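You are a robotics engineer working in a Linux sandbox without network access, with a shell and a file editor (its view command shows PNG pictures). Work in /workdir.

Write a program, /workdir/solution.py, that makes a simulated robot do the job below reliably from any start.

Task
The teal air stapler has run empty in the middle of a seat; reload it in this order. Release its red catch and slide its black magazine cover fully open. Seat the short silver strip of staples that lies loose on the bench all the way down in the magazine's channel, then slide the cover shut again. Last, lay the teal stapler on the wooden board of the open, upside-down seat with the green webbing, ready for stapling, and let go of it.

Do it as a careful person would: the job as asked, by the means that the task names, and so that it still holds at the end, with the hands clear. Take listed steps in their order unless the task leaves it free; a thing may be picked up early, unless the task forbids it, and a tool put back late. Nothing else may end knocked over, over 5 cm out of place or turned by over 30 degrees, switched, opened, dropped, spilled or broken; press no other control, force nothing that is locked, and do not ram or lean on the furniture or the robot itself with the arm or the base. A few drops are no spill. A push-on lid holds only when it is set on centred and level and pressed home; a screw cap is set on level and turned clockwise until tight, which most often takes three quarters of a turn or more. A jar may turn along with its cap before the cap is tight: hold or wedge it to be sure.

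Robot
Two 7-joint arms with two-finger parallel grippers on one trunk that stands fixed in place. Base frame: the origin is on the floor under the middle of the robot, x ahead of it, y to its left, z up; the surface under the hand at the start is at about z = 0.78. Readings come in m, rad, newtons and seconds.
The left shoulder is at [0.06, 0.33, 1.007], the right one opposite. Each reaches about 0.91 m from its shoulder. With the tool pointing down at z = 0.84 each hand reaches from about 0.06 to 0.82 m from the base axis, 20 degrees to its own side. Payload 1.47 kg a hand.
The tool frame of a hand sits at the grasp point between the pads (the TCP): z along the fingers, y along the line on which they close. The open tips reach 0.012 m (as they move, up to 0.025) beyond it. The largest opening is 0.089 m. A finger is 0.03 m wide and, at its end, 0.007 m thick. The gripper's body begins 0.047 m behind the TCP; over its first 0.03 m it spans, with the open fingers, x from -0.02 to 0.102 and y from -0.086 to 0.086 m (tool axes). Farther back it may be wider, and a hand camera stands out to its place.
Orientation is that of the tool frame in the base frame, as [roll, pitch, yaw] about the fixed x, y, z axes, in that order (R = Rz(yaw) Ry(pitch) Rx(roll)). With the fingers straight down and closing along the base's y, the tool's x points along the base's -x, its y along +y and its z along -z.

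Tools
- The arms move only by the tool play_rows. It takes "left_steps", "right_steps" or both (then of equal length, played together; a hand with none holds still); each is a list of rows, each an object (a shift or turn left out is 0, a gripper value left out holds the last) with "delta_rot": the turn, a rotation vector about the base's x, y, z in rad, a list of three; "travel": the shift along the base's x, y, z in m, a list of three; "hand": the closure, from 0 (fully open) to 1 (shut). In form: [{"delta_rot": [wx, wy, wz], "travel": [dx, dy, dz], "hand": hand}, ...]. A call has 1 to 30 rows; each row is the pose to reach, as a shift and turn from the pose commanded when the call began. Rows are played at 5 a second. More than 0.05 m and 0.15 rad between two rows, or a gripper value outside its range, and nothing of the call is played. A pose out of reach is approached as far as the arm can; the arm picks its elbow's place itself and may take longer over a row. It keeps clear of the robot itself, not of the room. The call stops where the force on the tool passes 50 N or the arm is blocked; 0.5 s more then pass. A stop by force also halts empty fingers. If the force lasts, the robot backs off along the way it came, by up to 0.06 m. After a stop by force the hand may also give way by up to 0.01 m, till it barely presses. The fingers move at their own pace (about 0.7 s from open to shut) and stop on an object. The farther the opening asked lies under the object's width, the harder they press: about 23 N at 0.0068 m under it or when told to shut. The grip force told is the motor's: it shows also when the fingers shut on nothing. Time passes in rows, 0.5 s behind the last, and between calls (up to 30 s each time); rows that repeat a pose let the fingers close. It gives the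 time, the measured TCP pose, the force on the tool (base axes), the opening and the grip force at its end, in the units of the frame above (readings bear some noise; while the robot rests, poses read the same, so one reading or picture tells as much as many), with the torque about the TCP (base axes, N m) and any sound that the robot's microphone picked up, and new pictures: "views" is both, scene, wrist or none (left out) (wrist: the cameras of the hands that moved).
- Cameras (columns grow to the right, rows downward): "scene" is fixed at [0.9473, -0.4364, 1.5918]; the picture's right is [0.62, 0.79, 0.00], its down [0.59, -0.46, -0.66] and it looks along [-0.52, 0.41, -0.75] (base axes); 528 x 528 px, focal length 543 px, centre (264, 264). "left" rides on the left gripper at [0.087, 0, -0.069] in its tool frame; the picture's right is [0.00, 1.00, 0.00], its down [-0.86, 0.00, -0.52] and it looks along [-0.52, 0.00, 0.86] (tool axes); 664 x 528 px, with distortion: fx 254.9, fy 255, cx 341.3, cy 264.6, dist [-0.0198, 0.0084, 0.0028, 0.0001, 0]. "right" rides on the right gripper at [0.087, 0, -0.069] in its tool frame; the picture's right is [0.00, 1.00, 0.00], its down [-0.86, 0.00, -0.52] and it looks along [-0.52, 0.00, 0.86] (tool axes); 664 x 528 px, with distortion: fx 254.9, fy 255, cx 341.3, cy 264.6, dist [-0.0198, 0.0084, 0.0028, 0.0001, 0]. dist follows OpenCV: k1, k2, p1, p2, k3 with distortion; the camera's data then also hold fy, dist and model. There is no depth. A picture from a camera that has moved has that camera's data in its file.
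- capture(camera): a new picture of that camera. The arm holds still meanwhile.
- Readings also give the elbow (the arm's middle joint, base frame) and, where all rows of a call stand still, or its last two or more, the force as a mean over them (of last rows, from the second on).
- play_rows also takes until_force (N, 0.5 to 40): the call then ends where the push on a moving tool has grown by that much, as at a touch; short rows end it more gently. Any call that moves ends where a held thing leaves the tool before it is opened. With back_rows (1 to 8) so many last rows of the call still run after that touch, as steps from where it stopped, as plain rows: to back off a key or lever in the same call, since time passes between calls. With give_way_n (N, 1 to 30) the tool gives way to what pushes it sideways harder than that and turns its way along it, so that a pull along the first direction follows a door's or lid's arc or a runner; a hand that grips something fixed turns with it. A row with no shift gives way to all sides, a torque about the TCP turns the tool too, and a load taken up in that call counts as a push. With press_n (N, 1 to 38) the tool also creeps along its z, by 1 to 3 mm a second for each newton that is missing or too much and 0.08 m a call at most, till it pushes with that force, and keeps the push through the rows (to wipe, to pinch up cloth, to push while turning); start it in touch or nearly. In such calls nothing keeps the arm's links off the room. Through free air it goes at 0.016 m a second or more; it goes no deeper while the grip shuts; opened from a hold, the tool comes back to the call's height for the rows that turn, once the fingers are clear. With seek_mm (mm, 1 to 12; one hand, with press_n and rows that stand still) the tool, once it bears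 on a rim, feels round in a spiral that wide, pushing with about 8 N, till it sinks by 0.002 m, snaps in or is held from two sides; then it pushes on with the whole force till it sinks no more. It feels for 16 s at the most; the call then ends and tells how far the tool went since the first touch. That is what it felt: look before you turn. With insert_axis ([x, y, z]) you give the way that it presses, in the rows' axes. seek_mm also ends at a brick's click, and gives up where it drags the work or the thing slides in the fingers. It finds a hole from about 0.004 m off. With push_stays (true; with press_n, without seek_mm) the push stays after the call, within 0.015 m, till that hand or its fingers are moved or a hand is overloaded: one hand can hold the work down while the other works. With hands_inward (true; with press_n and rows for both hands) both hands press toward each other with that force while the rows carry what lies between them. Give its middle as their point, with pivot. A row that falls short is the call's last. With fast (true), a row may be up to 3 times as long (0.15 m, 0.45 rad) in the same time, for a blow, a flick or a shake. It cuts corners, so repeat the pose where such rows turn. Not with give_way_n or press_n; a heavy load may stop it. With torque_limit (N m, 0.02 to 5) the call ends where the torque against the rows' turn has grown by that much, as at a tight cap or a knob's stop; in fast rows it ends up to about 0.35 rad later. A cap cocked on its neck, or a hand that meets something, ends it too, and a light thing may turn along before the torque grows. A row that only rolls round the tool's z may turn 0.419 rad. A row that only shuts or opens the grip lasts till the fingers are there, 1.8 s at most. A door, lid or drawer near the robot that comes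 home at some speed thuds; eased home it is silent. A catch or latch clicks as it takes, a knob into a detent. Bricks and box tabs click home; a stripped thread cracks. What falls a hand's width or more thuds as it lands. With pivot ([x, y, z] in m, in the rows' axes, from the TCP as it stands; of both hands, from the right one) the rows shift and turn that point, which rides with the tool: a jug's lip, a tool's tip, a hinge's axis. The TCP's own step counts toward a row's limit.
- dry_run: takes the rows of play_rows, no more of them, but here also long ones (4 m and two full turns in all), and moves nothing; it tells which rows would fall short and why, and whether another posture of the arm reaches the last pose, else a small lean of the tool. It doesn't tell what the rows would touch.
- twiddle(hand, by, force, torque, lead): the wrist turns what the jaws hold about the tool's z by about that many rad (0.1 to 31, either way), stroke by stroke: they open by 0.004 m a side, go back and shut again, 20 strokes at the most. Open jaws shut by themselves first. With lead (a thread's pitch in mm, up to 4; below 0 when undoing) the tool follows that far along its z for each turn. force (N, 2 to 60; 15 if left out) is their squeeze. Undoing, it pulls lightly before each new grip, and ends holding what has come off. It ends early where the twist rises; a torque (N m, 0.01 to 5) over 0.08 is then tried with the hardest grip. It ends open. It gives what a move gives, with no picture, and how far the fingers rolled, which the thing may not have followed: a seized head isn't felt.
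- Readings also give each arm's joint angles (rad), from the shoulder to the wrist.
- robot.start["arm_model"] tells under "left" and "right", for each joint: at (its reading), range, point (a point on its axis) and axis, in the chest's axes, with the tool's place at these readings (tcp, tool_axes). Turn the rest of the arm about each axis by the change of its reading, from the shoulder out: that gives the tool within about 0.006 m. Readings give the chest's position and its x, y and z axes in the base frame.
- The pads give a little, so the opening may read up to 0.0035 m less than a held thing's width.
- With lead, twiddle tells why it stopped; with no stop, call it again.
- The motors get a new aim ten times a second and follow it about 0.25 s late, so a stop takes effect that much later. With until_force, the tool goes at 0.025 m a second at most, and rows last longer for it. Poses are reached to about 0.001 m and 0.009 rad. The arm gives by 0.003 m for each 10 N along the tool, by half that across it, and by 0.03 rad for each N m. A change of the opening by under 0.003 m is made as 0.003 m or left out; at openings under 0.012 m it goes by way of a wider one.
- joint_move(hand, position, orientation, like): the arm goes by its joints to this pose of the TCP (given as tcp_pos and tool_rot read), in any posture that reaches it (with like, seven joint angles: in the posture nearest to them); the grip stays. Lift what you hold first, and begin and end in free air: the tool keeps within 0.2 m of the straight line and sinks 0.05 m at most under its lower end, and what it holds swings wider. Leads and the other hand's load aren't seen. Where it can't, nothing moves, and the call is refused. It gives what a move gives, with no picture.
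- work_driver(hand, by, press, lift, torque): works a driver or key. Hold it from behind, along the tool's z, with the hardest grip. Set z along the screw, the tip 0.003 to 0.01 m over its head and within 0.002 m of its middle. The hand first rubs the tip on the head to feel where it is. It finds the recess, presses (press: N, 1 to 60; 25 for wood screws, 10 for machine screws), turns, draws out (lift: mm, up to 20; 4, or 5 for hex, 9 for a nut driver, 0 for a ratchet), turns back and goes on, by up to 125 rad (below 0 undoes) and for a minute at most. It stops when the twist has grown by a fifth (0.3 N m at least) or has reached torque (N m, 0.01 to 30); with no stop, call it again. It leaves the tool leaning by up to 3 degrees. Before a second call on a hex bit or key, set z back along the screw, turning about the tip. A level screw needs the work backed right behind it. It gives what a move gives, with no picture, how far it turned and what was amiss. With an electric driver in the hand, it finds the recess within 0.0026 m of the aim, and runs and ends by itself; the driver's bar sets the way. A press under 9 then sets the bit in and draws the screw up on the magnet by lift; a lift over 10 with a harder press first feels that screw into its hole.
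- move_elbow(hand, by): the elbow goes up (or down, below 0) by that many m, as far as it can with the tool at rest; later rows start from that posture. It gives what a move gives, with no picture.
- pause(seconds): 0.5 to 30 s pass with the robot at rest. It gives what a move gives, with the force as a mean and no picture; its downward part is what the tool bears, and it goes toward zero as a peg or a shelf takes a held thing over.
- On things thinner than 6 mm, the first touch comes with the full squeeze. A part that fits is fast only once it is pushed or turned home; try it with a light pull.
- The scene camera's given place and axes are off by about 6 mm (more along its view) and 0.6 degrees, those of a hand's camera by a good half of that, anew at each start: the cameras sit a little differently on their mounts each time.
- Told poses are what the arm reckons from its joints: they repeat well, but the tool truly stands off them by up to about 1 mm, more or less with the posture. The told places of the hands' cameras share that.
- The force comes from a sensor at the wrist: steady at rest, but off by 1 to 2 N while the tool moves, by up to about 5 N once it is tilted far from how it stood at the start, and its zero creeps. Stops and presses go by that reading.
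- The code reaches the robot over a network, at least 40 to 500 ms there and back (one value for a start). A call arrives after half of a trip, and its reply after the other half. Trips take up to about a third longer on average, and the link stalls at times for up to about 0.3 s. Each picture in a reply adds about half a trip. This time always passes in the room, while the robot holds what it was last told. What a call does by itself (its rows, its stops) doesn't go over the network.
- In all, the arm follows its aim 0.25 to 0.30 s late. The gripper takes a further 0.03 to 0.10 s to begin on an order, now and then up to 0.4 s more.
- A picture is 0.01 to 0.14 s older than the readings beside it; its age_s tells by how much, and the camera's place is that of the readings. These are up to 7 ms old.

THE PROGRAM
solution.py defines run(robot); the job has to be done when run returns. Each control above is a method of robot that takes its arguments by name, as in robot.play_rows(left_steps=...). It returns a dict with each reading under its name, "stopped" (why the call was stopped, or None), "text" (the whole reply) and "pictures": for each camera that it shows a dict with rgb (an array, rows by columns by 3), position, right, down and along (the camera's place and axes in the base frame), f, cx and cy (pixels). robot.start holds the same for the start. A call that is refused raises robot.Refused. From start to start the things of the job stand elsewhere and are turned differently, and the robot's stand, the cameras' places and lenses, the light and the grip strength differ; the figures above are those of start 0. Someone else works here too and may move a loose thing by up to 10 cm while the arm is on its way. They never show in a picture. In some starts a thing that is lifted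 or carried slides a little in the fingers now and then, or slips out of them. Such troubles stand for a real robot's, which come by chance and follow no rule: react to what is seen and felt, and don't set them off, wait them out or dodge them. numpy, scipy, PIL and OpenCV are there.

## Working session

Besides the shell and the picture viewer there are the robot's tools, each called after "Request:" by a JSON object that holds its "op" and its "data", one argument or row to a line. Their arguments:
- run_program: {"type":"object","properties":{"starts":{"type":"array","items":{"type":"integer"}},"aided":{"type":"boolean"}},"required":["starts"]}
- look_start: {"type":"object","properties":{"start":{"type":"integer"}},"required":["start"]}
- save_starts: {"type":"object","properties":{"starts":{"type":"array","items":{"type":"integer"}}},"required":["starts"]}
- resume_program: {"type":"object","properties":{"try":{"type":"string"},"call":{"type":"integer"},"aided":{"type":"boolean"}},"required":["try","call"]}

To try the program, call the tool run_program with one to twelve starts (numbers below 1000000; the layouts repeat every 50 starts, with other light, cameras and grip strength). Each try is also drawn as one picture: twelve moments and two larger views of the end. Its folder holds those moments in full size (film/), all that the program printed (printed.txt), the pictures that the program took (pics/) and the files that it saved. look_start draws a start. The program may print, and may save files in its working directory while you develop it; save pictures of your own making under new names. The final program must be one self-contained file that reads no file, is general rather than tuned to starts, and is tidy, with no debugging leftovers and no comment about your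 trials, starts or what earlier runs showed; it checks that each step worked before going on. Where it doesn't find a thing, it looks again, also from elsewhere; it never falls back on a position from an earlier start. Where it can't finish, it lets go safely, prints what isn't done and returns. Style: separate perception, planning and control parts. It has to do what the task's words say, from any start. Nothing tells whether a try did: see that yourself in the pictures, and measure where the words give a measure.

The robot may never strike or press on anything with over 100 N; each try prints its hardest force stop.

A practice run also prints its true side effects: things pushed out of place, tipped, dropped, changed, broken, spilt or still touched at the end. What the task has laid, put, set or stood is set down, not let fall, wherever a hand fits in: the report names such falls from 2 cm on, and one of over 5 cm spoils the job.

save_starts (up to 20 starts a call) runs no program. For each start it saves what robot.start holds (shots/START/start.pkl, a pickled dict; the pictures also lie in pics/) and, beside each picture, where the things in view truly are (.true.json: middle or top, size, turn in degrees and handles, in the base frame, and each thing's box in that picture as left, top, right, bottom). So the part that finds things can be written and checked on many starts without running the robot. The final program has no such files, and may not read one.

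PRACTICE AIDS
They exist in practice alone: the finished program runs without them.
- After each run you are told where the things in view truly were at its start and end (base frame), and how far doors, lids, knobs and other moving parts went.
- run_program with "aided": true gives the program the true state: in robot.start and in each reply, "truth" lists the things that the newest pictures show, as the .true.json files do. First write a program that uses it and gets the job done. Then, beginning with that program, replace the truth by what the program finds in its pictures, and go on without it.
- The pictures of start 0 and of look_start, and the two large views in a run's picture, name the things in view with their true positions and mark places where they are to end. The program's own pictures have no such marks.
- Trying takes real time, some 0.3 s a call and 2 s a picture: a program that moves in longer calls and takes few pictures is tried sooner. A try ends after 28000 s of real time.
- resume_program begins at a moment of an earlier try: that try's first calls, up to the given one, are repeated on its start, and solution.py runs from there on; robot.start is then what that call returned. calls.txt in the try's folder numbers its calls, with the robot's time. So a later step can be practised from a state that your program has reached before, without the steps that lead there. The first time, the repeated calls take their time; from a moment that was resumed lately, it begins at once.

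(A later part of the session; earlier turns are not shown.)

View /workdir/dev/m.png

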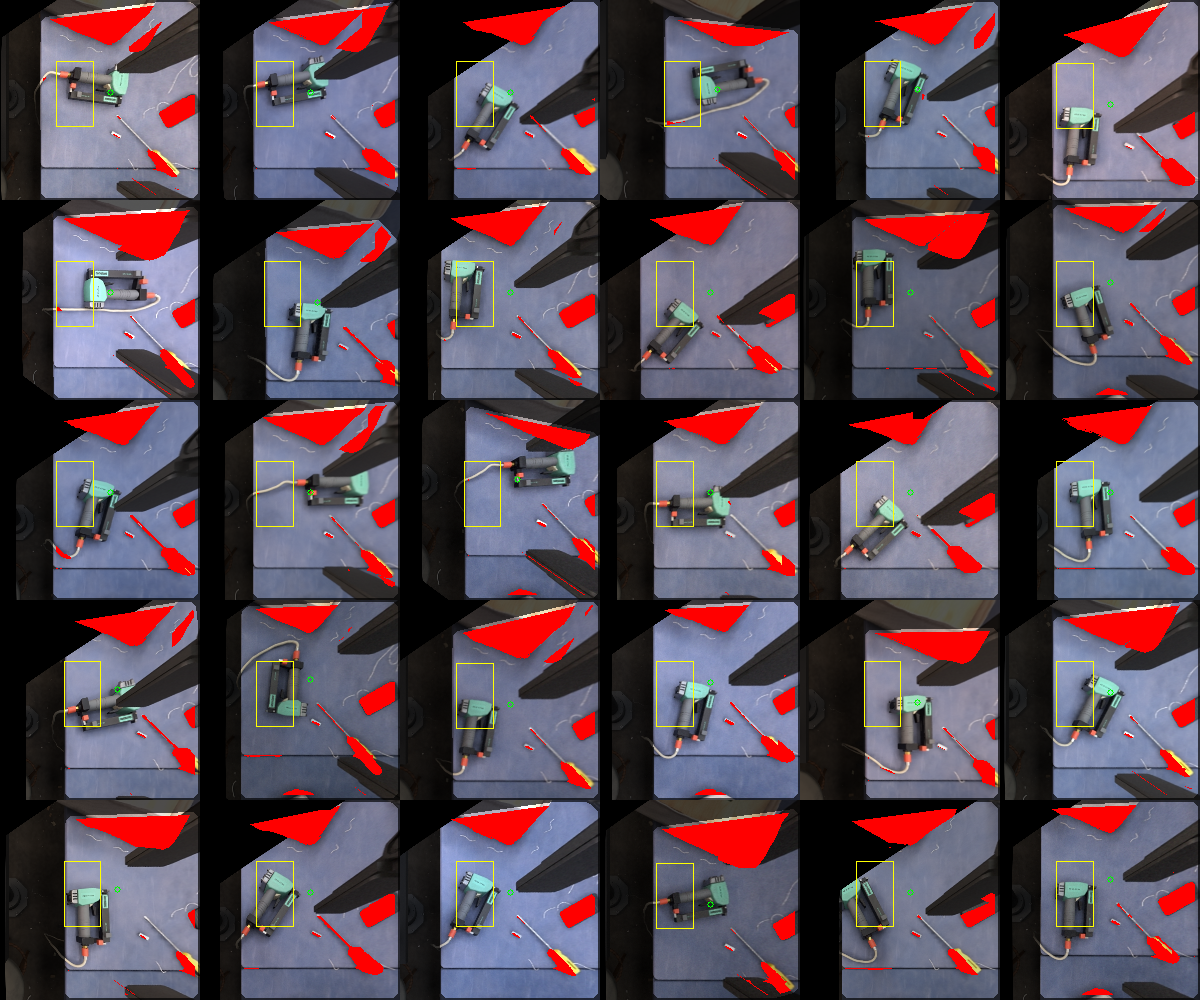

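```bash
cd /workdir && cat build.sh && wc -l src/*.py dev/dbg.py && cat src/p0.py src/p1.py
```

```text
#!/bin/bash
cd /workdir; cat src/p0.py src/p1.py src/p2.py src/p3.py > solution.py
[ "$1" = dbg ] && cat dev/dbg.py >> solution.py
python3 -m py_compile solution.py; rm -rf __pycache__; wc -l solution.py
   92 src/p0.py
  452 src/p1.py
  117 src/p1a.py
  158 src/p2.py
  615 src/p3.py
   39 dev/dbg.py
 1473 total
"""Reloads the teal air stapler and lays it on the board of the open seat.

The stapler is first put down on a free place that both hands reach. The left hand holds it while
the right hand works catch and cover. The strip lies flat but fits the channel only on edge, so the
right hand takes it by its ends and passes it to the left hand, which takes it by its faces.

Parts: geometry, perception, planning, control. Lengths are in m, angles in rad, forces in N.
"""
import copy
from dataclasses import dataclass, replace
from itertools import chain

import cv2
import numpy as np
from scipy import ndimage
from scipy.linalg import block_diag
from scipy.spatial.transform import Rotation

# ======================================================================================================
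# Geometry
# ======================================================================================================

MM = 0.001
UP = np.array([0.0, 0.0, 1.0])
BENCH_Z = 0.78
MAX_OPENING = 0.089


def wrap(angle):
    return (angle + np.pi) % (2 * np.pi) - np.pi


def direction(yaw):
    return np.array([np.cos(yaw), np.sin(yaw), 0.0])


def about_z(yaw):
    return np.array([direction(yaw), direction(yaw + np.pi / 2), UP]).T


def box(xs, ys, zs):
    return np.array([(x, y, z) for x in xs for y in ys for z in zs], float)


def tip_reach(opening):
    """How far the finger tips stand beyond the TCP at this opening."""
    return MM * np.interp(opening / MM, [0, 14, 22, 36, 47, 54, 63, 71, 80, 89],
                          [24.8, 25.3, 25.4, 24.5, 23.5, 22.5, 20.7, 18.4, 15.6, 12.3])


@dataclass(frozen=True)
class Frame:
    """Where a thing lies: a point of its underside and its turn about the vertical."""
    origin: np.ndarray
    yaw: float

    def to_base(self, points):
        return np.asarray(points, float) @ about_z(self.yaw).T + self.origin

    def to_local(self, points):
        return (np.asarray(points, float) - self.origin) @ about_z(self.yaw)

    def near(self, other, distance, angle):
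        return (np.linalg.norm((self.origin - other.origin)[:2]) < distance
                and abs(wrap(self.yaw - other.yaw)) < angle)


@dataclass(frozen=True)
class Pose:
    """A tool pose. With no pitch and roll the fingers point down and the camera stands towards heading."""
    position: np.ndarray
    heading: float
    pitch: float = 0.0
    roll: float = 0.0

    @property
    def axes(self):
        return Rotation.from_euler('xyz', [np.pi + self.roll, self.pitch, self.heading]).as_matrix()

    def to_base(self, points):
        return np.asarray(points, float) @ self.axes.T + self.position

    def shifted(self, shift):
        return replace(self, position=self.position + shift)

    def backed(self, distance):
        return self.shifted(-distance * self.axes[:, 2])

    def numbers(self):
        return np.r_[self.position, self.heading, self.pitch, self.roll]


# ======================================================================================================
# Perception: cameras and outline fitting
# ======================================================================================================

COLOUR_WEIGHTS = {'teal': (-1, 1, 0), 'red': (1, -1, 0), 'dark': (-0.33, -0.33, -0.33), 'light': (1, 0, 0)}
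LEAST_EDGE = 9.0    # smallest colour step that counts as an edge
EDGE_NOISE = 1.5    # px; generous, as neighbouring edge points err alike


@dataclass(frozen=True)
class Mount:
    """How a camera sits off its told place: shift and turn in its own axes, and their covariance."""
    offset: np.ndarray
    covariance: np.ndarray

    @staticmethod
    def unknown(shift, turn):
        return Mount(np.zeros(6), np.diag([shift] * 3 + [turn] * 3) ** 2)


@dataclass(frozen=True)
class Solid:
    """A convex, evenly coloured part. Its outline is used where the corners' trust averages above 0."""
    corners: np.ndarray
    colour: str
    trust: np.ndarray = None


class View:
    """A picture with its camera. A hand camera's view also holds the hand's pose and opening."""

    def __init__(self, picture, mount, tool=None, opening=None):
        self.rgb = np.asarray(picture['rgb'], np.float32)
        self.focal = np.array([picture['f'], picture.get('fy', picture['f'])], float)
        self.centre = np.array([picture['cx'], picture['cy']], float)
        self.distortion = np.array(picture.get('dist', [0] * 5), float)
        self.mount, self.tool, self.opening = mount, tool, opening
        self._told = (np.array(picture['position'], float),
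                      np.array([picture['right'], picture['down'], picture['along']], float))
        self._channels = {}
        self._sit(mount.offset)
        self.clear = self._clear_of_gripper()

    def _sit(self, offset):
        origin, axes = self._told
        self.origin = origin + offset[:3] @ axes
        self.axes = Rotation.from_rotvec(offset[3:]).as_matrix().T @ axes

    def with_offset(self, offset):
        view = copy.copy(self)
        view._sit(offset)
        return view

    def project(self, points):
        """Pixels of base points; points that are behind or beside the camera land far outside."""
        local = (np.asarray(points, float) - self.origin) @ self.axes.T
        depth = np.maximum(local[..., 2], 1e-4)
        x, y = np.clip(local[..., 0] / depth, -4, 4), np.clip(local[..., 1] / depth, -4, 4)
        k1, k2, p1, p2, k3 = self.distortion
        r2 = np.minimum(x * x + y * y, 3.5)
        gain = 1 + r2 * (k1 + r2 * (k2 + r2 * k3))
        bent = np.stack([x * gain + 2 * p1 * x * y + p2 * (r2 + 2 * x * x),
                         y * gain + 2 * p2 * x * y + p1 * (r2 + 2 * y * y)], -1)
        return bent * self.focal + self.centre

    def shows(self, points):
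        return bool(sample(self.clear, self.project(points)[None]).all())

    def channel(self, colour):
        """The picture as one number per pixel that is high on things of this colour."""
        if colour not in self._channels:
            self._channels[colour] = cv2.GaussianBlur(self.rgb, (0, 0), 0.7) @ np.float32(COLOUR_WEIGHTS[colour])
        return self._channels[colour]

    def silhouette(self, solids):
        """1 on the pixels that these convex sets of base points cover."""
        mask = np.zeros(self.rgb.shape[:2], np.uint8)
        for corners in solids:
            cv2.fillConvexPoly(mask, cv2.convexHull(np.int32(self.project(corners).round())), 1)
        return mask

    def _clear_of_gripper(self):
        if self.tool is None:
            return np.ones(self.rgb.shape[:2], np.uint8)
        tip, half = tip_reach(self.opening), self.opening / 2
        solids = [box((-0.02, 0.03), (-0.05, 0.05), (-0.06, -0.046))]
        for side in (-1, 1):
            solids.append(box((-0.017, 0.017), (side * (half - 0.001), side * (half + 0.009)), (-0.03, tip + 0.001)))
            solids.append(box((-0.017, 0.011), (side * half, side * (half + 0.017)), (-0.03, tip - 0.007)))
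            solids.append(np.vstack([box((-0.02, 0.018), (side * half, side * (half + 0.019)), (tip - 0.036,)),
                                     box((-0.02, 0.018), (side * half / 2, side * (half / 2 + 0.052)), (-0.052,))]))
        return 1 - self.silhouette([self.tool.to_base(corners) for corners in solids])


def sample(image, pixels):
    """Values of an image at an array of pixels (rows, columns, 2); 0 outside the image."""
    pixels = np.float32(pixels)
    return cv2.remap(image, pixels[..., 0], pixels[..., 1], cv2.INTER_LINEAR, borderMode=cv2.BORDER_CONSTANT)


class TopView:
    """A view redrawn from straight above, true to scale for what lies at one height."""

    def __init__(self, view, height, cell, xs=(0.15, 1.05), ys=(-0.7, 0.7)):
        self.cell, self.corner = cell, np.array([xs[0], ys[0], height])
        x, y = np.meshgrid(np.arange(*xs, cell), np.arange(*ys, cell))
        self.points = np.stack([x, y, np.full_like(x, height)], -1)
        self.pixels = view.project(self.points)
        self.rgb = sample(view.rgb, self.pixels)
        self.seen = sample(view.clear, self.pixels) > 0

    def share(self, colour):
        """How strongly each cell has this colour, whatever its brightness."""
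        return self.seen * (self.rgb @ np.float32(COLOUR_WEIGHTS[colour])) / (self.rgb.sum(-1) + 40)

    def blobs(self, mask, least_area, most_area):
        """The connected patches of a mask, each as its smallest rectangle: (frame, length, width, area)."""
        found = []
        for contour in cv2.findContours(np.uint8(mask), cv2.RETR_EXTERNAL, cv2.CHAIN_APPROX_NONE)[0]:
            area = (cv2.contourArea(contour) + len(contour) / 2) * self.cell ** 2
            if least_area <= area <= most_area:
                centre, (length, width), angle = cv2.minAreaRect(contour)
                if width > length:
                    length, width, angle = width, length, angle + 90
                frame = Frame(self.corner + self.cell * np.r_[centre, 0], np.radians(angle))
                found.append((frame, (length + 1) * self.cell, (width + 1) * self.cell, area))
        return found

    def at(self, image, points):
        """The values that an image of this top view has at some base points."""
        cells = ((np.asarray(points) - self.corner)[..., 1::-1] / self.cell).round().astype(int)
        cells = cells.clip(0, np.array(image.shape[:2]) - 1)
        return image[cells[..., 0], cells[..., 1]]

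    def cloth(self):
        """The cells that show the bench's blue cloth."""
        rgb = cv2.GaussianBlur(self.rgb, (0, 0), 1.0)
        blue = (rgb[..., 2] - rgb[..., 1]) / (rgb[..., 2] + rgb[..., 1] + 20)
        if not self.seen.any():
            return self.seen
        bluish = self.seen & (blue >= np.percentile(blue[self.seen], 90) - 0.055)
        return bluish & (rgb[..., 2] > 0.6 * np.percentile(rgb[..., 2][bluish], 70))


def outline_samples(view, solid, spacing=3.0):
    """Points along the outline of a solid, as weights of its corners, and their outward normals."""
    pixels = view.project(solid.corners)
    hull = cv2.convexHull(np.float32(pixels), returnPoints=False).ravel()
    weights, normals = [], []
    for a, b in zip(hull, np.roll(hull, -1)):
        side = pixels[b] - pixels[a]
        length = np.linalg.norm(side) + 1e-9
        count = int(np.clip(round(length / spacing), 1, 40))
        along = (np.arange(count) + 0.5) / count
        share = np.zeros((count, len(pixels)))
        share[:, a] += 1 - along
        share[:, b] += along
        weights.append(share)
        normals.append(np.tile([side[1] / length, -side[0] / length], (count, 1)))
    return np.vstack(weights), np.vstack(normals)


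def match_outline(view, solid, reach, clear):
    """Looks along the normals of a solid's outline for where its colour ends.

    Gives corner weights, normal and edge pixel of the points with an edge, and the number of points in sight.
    """
    weights, normals = outline_samples(view, solid)
    pixels = view.project(weights @ solid.corners)
    steps = np.arange(-reach - 1.5, reach + 1.6, 0.5)
    lines = pixels[:, None] + steps[:, None] * normals[:, None]
    in_sight = sample(clear, lines).min(axis=1) > 0
    if solid.trust is not None:
        in_sight &= weights @ solid.trust > 0
    profile = sample(view.channel(solid.colour), lines)
    drop, steps = profile[:, :-4] - profile[:, 4:], steps[2:-2]
    best = np.argmax(drop * (1 - 0.3 * (steps / (reach + 1)) ** 2), axis=1).clip(1, len(steps) - 2)
    before, peak, after = (drop[np.arange(len(drop)), best + k] for k in (-1, 0, 1))
    shift = steps[best] + 0.25 * ((after - before) / np.maximum(2 * peak - before - after, 1e-3)).clip(-2, 2)
    found = in_sight & (peak > LEAST_EDGE) & (peak > 0.97 * np.maximum(before, after))
    return weights[found], normals[found], (pixels + shift[:, None] * normals)[found], int(in_sight.sum())


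@dataclass(frozen=True)
class Fit:
    values: np.ndarray      # the model's parameters
    doubts: np.ndarray      # their standard deviations
    mount: Mount
    matched: np.ndarray     # for each solid: outline points that lie on an edge of the picture
    in_sight: np.ndarray    # for each solid: outline points that could be checked


def fit_solids(view, solids_at, guess, spread, reaches, clear=None):
    """Moves a model's parameters, and the camera within its uncertainty, till the outlines lie on edges."""
    clear = view.clear if clear is None else clear
    start = np.r_[view.mount.offset, guess]
    prior = block_diag(np.linalg.inv(view.mount.covariance), np.diag(1 / np.square(spread)))
    state = start.copy()

    def misses(at, matches):
        camera = view.with_offset(at[:6])
        return [((camera.project(weights @ solid.corners) - edges) * normals).sum(axis=1)
                for solid, (weights, normals, edges, _) in zip(solids_at(at[6:]), matches)]

    for reach in reaches:
        camera = view.with_offset(state[:6])
        matches = [match_outline(camera, solid, reach, clear) for solid in solids_at(state[6:])]
        miss = np.concatenate(misses(state, matches))
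        slope = np.array([(np.concatenate(misses(state + nudge, matches)) - miss) / 1e-6
                          for nudge in 1e-6 * np.eye(len(state))]).T
        step = np.zeros(len(state))
        for scale in (1.0, 0.6, 0.4, 0.3, 0.3):
            weight = 1 / (1 + ((miss + slope @ step) / (scale * reach)) ** 2) / EDGE_NOISE ** 2
            information = slope.T @ (slope * weight[:, None]) + prior
            step = np.linalg.solve(information, -slope.T @ (weight * miss) - prior @ (state - start))
        state = state + step
    covariance = np.linalg.inv(information)
    return Fit(state[6:], np.sqrt(np.diag(covariance))[6:], Mount(state[:6], covariance[:6, :6]),
               np.array([(abs(miss) < 1.2).sum() for miss in misses(state, matches)]),
               np.array([match[3] for match in matches]))


def calibrate(view):
    """The mount of a hand camera, from where it sees its own empty fingers; None if they don't stand out."""
    def fingers(values):
        tip, half = tip_reach(view.opening) + values[1], view.opening / 2 + values[0]
        trust = np.array([0.01, 1, -3, 1, -3, 1, -3, 1])
        return [Solid(view.tool.to_base(box((-0.015, 0.0146), (side * half, side * (half + 0.0075)),
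                                            (tip - 0.03, tip))), 'dark', trust) for side in (-1, 1)]

    whole = np.ones_like(view.clear)
    fits = [fit_solids(view, fingers, [0.0003, -0.001], [0.0004, 0.0003], reaches, whole)
            for reaches in ((22, 14, 8, 4, 2, 2), (12, 8, 4, 2, 2))]
    fit = max(fits, key=lambda each: each.matched.sum())
    return fit.mount if (fit.matched > 0.55 * fit.in_sight).all() else None


# ======================================================================================================
# Perception: the things of the job
# ======================================================================================================

# The stapler lies on its side. In its frame x runs from the head to the hose, y from handle to magazine.
HEAD_OUTLINE = MM * np.array([(-123.5, -49.6), (-126.7, 2.1), (-121.6, 31.5), (-100.4, 32.0),
                              (-82.3, 21.9), (-72.2, -0.4), (-66.3, -36.1), (-74.4, -49.7)])
HEAD = np.vstack([np.c_[HEAD_OUTLINE, np.full(8, z)] for z in (0.004, 0.044)])
LABEL = MM * box((-103.0, -55.6), (41.5, 60.7), (33.1,))
CATCH = MM * np.vstack([box((56.4, 72.9), (15.3, 30.8), (32.7, 43.2)), box((57.7, 71.6), (16.6, 29.5), (44.5,))])
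COUPLING = MM * np.array([(x, -22.0 + 10.6 * np.cos(a), 22.6 + 10.6 * np.sin(a))
                          for x in (86.3, 114.4) for a in np.arange(12) * np.pi / 6])
STAPLER_HULL = MM * box((-134, 125), (-74, 72), (0, 46))
HANDLE_GRIP = MM * np.array([-40.0, -22.0, 23.0])    # on the handle's axis, beside the centre of mass
COVER_TRAVEL, CATCH_TRAVEL = 0.095, 0.010
CHANNEL_Y, CHANNEL_RIM, CHANNEL_XS = 0.0511, 0.029, (-0.108, -0.016)
STRIP_SIZE = MM * np.array([40.0, 12.0, 6.0])
BOARD_Z = BENCH_Z + 0.07


@dataclass(frozen=True)
class Stapler(Frame):
    """cover and catch tell how far these are slid open; each is None where it wasn't seen."""
    cover: float = None
    catch: float = None
    fit: Fit = None


def stapler_solids(frame, cover, catch):
    return [Solid(frame.to_base(HEAD), 'teal', np.repeat([-4.0, 1.0], 8)),
            Solid(frame.to_base(LABEL + [cover, 0, 0]), 'teal'),
            Solid(frame.to_base(CATCH - [0, catch, 0]), 'red'),
            Solid(frame.to_base(COUPLING), 'red')]


def label_shift(view, frame):
    """How far along the magazine the cover's teal label shows best."""
    shifts = np.arange(0, COVER_TRAVEL + 0.001, 0.0025)
    patch = box(np.linspace(-0.102, -0.057, 12), np.linspace(0.043, 0.059, 7), (0.033,))
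    pixels = view.project(frame.to_base(patch + np.multiply.outer(shifts, [1, 0, 0])[:, None]))
    return shifts[np.argmax(sample(view.channel('teal'), pixels).mean(axis=1))]


def fit_stapler(view, guess, reaches=(10, 6, 3, 2)):
    """The stapler's exact place and state from a guess of its place; None if the picture doesn't bear it out."""
    def frame_at(values):
        return Frame(np.r_[values[:2], guess.origin[2]], values[2])

    values = np.r_[guess.origin[:2], guess.yaw, 0.0, CATCH_TRAVEL / 2]
    for stage in (reaches[:2], reaches[1:]):
        values[3] = label_shift(view, frame_at(values))
        fit = fit_solids(view, lambda v: stapler_solids(frame_at(v), v[3], v[4]), values,
                         [0.02, 0.02, 0.2, 0.01, 0.01], stage)
        values = fit.values.copy()
    matched = (fit.in_sight >= 8) & (fit.matched > 0.45 * fit.in_sight)
    if (not matched[0] or matched.sum() < 2 or fit.matched.sum() < 0.62 * fit.in_sight.sum()
            or fit.doubts[2] > 0.015):
        return None
    frame = frame_at(values)
    _, label, catch, _ = stapler_solids(frame, *values[3:])
    return Stapler(frame.origin, wrap(frame.yaw),
                   values[3] if matched[1] and view.shows(label.corners) else None,
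                   values[4] if matched[2] and view.shows(catch.corners) else None, fit)


def find_stapler(view, level=BENCH_Z):
    """Pairs teal and red patches as head and catch or coupling, and gives the best fit; None if there is none."""
    top = TopView(view, level + 0.035, 0.003)
    teal = ndimage.binary_opening((top.share('teal') > 0.055) & (top.rgb[..., 1] > 70), iterations=2)
    red = top.share('red') > 0.15
    head = HEAD.mean(axis=0)
    found = []
    for teal_patch, *_ in top.blobs(teal, 0.0012, 0.013):
        for red_patch, *_ in top.blobs(red, 0.00008, 0.0022):
            link = red_patch.origin - teal_patch.origin
            for part in (COUPLING, CATCH):
                model = (part.mean(axis=0) - head)[:2]
                if abs(np.linalg.norm(link) - np.linalg.norm(model)) < 0.025:
                    yaw = np.arctan2(link[1], link[0]) - np.arctan2(model[1], model[0])
                    origin = red_patch.origin - about_z(yaw) @ part.mean(axis=0)
                    found.append(fit_stapler(view, Frame(np.r_[origin[:2], level], yaw)))
    return max(filter(None, found), key=lambda stapler: stapler.fit.matched.sum(), default=None)


def find_strips(view, xs=(0.25, 0.95), ys=(-0.65, 0.15)):
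    """Light bars of the strip's size that lie free on the cloth, the likeliest first."""
    top = TopView(view, BENCH_Z + 0.005, 0.001, xs, ys)
    red = top.rgb[..., 0]
    ground = cv2.medianBlur(np.uint8(red), 61).astype(np.float32)
    lift = np.where(top.seen, red / (ground + 5) - 1, 0)
    light = (lift > 0.13) & (lift > 0.45 * ndimage.maximum_filter(lift, 9))
    light = cv2.morphologyEx(np.uint8(light), cv2.MORPH_OPEN, cv2.getStructuringElement(cv2.MORPH_ELLIPSE, (5, 5)))
    cloth = top.cloth()
    spine = box(np.linspace(-0.012, 0.012, 7), (0,), (0,))
    borders = [box(np.linspace(-0.018, 0.018, 9), (side * 0.018,), (0,)) for side in (-1, 1)]
    borders += [box((side * 0.029, side * 0.032), (-0.001, 0, 0.001), (0,)) for side in (-1, 1)]
    found = []
    for frame, length, width, area in top.blobs(light, 0.00018, 0.0011):
        colour = top.at(top.rgb, frame.to_base(spine)).mean(axis=0)
        around = sorted(np.median(top.at(red, frame.to_base(border))) for border in borders)
        on_cloth = top.at(cloth, frame.to_base(np.vstack(borders))).mean()
        if (0.034 < length < 0.052 and width < 0.024 and area > 0.68 * length * width and on_cloth > 0.5
                and colour[0] < 1.12 * colour[2] and colour[0] > 1.15 * around[2]):
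            oddness = (abs(length - 0.041) / 0.005 + abs(width - 0.014) / 0.005 + 4 * (1 - on_cloth)
                       + 3 * (around[3] > (colour[0] + around[1]) / 2))
            found.append((oddness, Frame(np.r_[frame.origin[:2], BENCH_Z], frame.yaw)))
    return [frame for oddness, frame in sorted(found, key=lambda each: each[0]) if oddness < 5]


def fit_strip(view, guess):
    """The exact place of the strip on the bench. Its sides mirror light or dark, so their lit depth is left free."""
    length, width, height = STRIP_SIZE

    def strip(values):
        corners = box((-length / 2, length / 2), (-width / 2, width / 2), (height - values[3], height))
        return [Solid(Frame(np.r_[values[:2], BENCH_Z], values[2]).to_base(corners), 'light')]

    fit = fit_solids(view, strip, [*guess.origin[:2], guess.yaw, height / 2], [0.01, 0.01, 0.2, 0.002], (6, 4, 2, 2))
    if fit.matched[0] < max(12, 0.5 * fit.in_sight[0]):
        return None
    return Frame(np.r_[fit.values[:2], BENCH_Z], fit.values[2])


def strip_in_channel(view, stapler):
    """Where along the open magazine (stapler x) the strip shows; None if the channel is empty."""
    xs = np.arange(*CHANNEL_XS, 0.001)

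    def light(ys):
        points = box(xs, CHANNEL_Y + ys, (CHANNEL_RIM,)).reshape(len(xs), len(ys), 3)
        return sample(view.channel('light'), view.project(stapler.to_base(points)))

    walls = np.median(light(np.array([-0.009, 0.009])))
    runs, count = ndimage.label(light(np.linspace(-0.003, 0.003, 7)).max(axis=1) > 1.5 * walls + 12)
    for run in range(1, count + 1):
        if 0.03 < np.ptp(xs[runs == run]) < 0.06:
            return xs[runs == run].mean()
    return None


def swing_in_hand(view, level):
    """How far the held stapler has swung about the jaws' line from level, which is where it would be without."""
    pivot, axis = level.to_base(HANDLE_GRIP), view.tool.axes[:, 1]
    marks = level.to_base(np.vstack([np.c_[HEAD_OUTLINE * 0.8 + 0.2 * HEAD_OUTLINE.mean(axis=0), np.full(8, 0.044)],
                                     box(np.linspace(-0.1, -0.058, 6), (0.044, 0.058), (0.033,))]))
    swings = np.radians(np.arange(-44, 45, 2))
    pixels = view.project([Rotation.from_rotvec(axis * swing).apply(marks - pivot) + pivot for swing in swings])
    clear = sample(view.clear, pixels)
    teal = (clear * sample(view.channel('teal'), pixels)).sum(axis=1) / (clear.sum(axis=1) + 2)
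    return swings[np.argmax(ndimage.uniform_filter1d(teal, 3))]


@dataclass(frozen=True)
class Seat(Frame):
    """The open seat, at the middle of the webbed hole in its board; hole holds the hole's half sides."""
    hole: np.ndarray = None
    padded: tuple = ()    # the quarter turns of the frame whose +y side has wadding on the wood

    def turned(self, quarters):
        hole = self.hole[::-1] if quarters % 2 else self.hole
        return Seat(self.origin, wrap(self.yaw + quarters * np.pi / 2), hole)


def find_seat(view):
    """The green webbing in its frame of light wood; None if it isn't in the picture."""
    top = TopView(view, BOARD_Z, 0.004)
    green = ndimage.binary_closing(top.share('teal') > 0.05, iterations=3)
    warmth = top.rgb[..., 0] - top.rgb[..., 2]
    for patch, length, width, _ in sorted(top.blobs(green, 0.02, 0.09), key=lambda blob: -blob[3]):
        def hole(values):
            corners = box((-values[3], values[3]), (-values[4], values[4]), (0,))
            return [Solid(Frame(np.r_[values[:2], BOARD_Z], values[2]).to_base(corners), 'dark')]

        fit = fit_solids(view, hole, [*patch.origin[:2], patch.yaw, length / 2, width / 2],
                         [0.03, 0.03, 0.2, 0.02, 0.02], (22, 14, 8, 4, 2))
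        seat = Seat(np.r_[fit.values[:2], BOARD_Z], fit.values[2], fit.values[3:])
        sides = [seat.turned(quarters) for quarters in range(4)]
        planks = [side.to_base(box(np.linspace(-0.1, 0.1, 15), side.hole[1] + np.linspace(0.05, 0.08, 4), (0,)))
                  for side in sides]
        colours = {quarters: np.median(top.at(warmth, plank)[top.at(top.seen, plank)])
                   for quarters, plank in enumerate(planks) if top.at(top.seen, plank).sum() > 15}
        wood = max(colours.values(), default=0)
        if wood > 15 and fit.matched[0] > max(60, 0.6 * fit.in_sight[0]):
            return replace(seat, padded=tuple(quarters for quarters in colours if colours[quarters] < 0.3 * wood))
    return None


class BenchMap:
    """Where the bench is, what lies on it apart from the stapler, and to which side the stapler's hose bends."""

    def __init__(self, views, stapler):
        tops = [TopView(view, BENCH_Z, 0.004, (0.15, 0.95), (-0.6, 0.2)) for view in views]
        cloth = np.any([top.cloth() for top in tops], axis=0)
        patches, _ = ndimage.label(ndimage.binary_opening(ndimage.binary_closing(cloth, iterations=2), iterations=4))
        largest = patches == 1 + np.argmax(np.bincount(patches.ravel(), minlength=2)[1:])
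        surface = np.zeros(cloth.shape, np.uint8)
        if largest.any():
            cv2.fillConvexPoly(surface, cv2.convexHull(np.int32(np.argwhere(largest)[:, ::-1])), 1)
        self.grid, self.surface = tops[0], surface > 0

        local = stapler.to_local(self.grid.points)
        under = (abs(local[..., 0] + 0.005) < 0.135) & (abs(local[..., 1]) < 0.08)
        covered = ndimage.binary_erosion(self.surface, iterations=3) & ~cloth & np.any([t.seen for t in tops], axis=0)
        things, _ = ndimage.label(covered, np.ones((3, 3)))
        attached = covered & np.isin(things, things[under])
        self.clutter = covered & ~attached
        hose = attached & ~under & (local[..., 0] > 0.1) & (np.linalg.norm(local[..., :2], axis=-1) < 0.25)
        self.hose_side = np.sign(np.sum(local[hose][:, 1] - HANDLE_GRIP[1]))

    def off_bench(self, points):
        return 1 - self.grid.at(self.surface, points).mean()

    def cluttered(self, points):
        return self.grid.at(self.clutter, points).mean()
```

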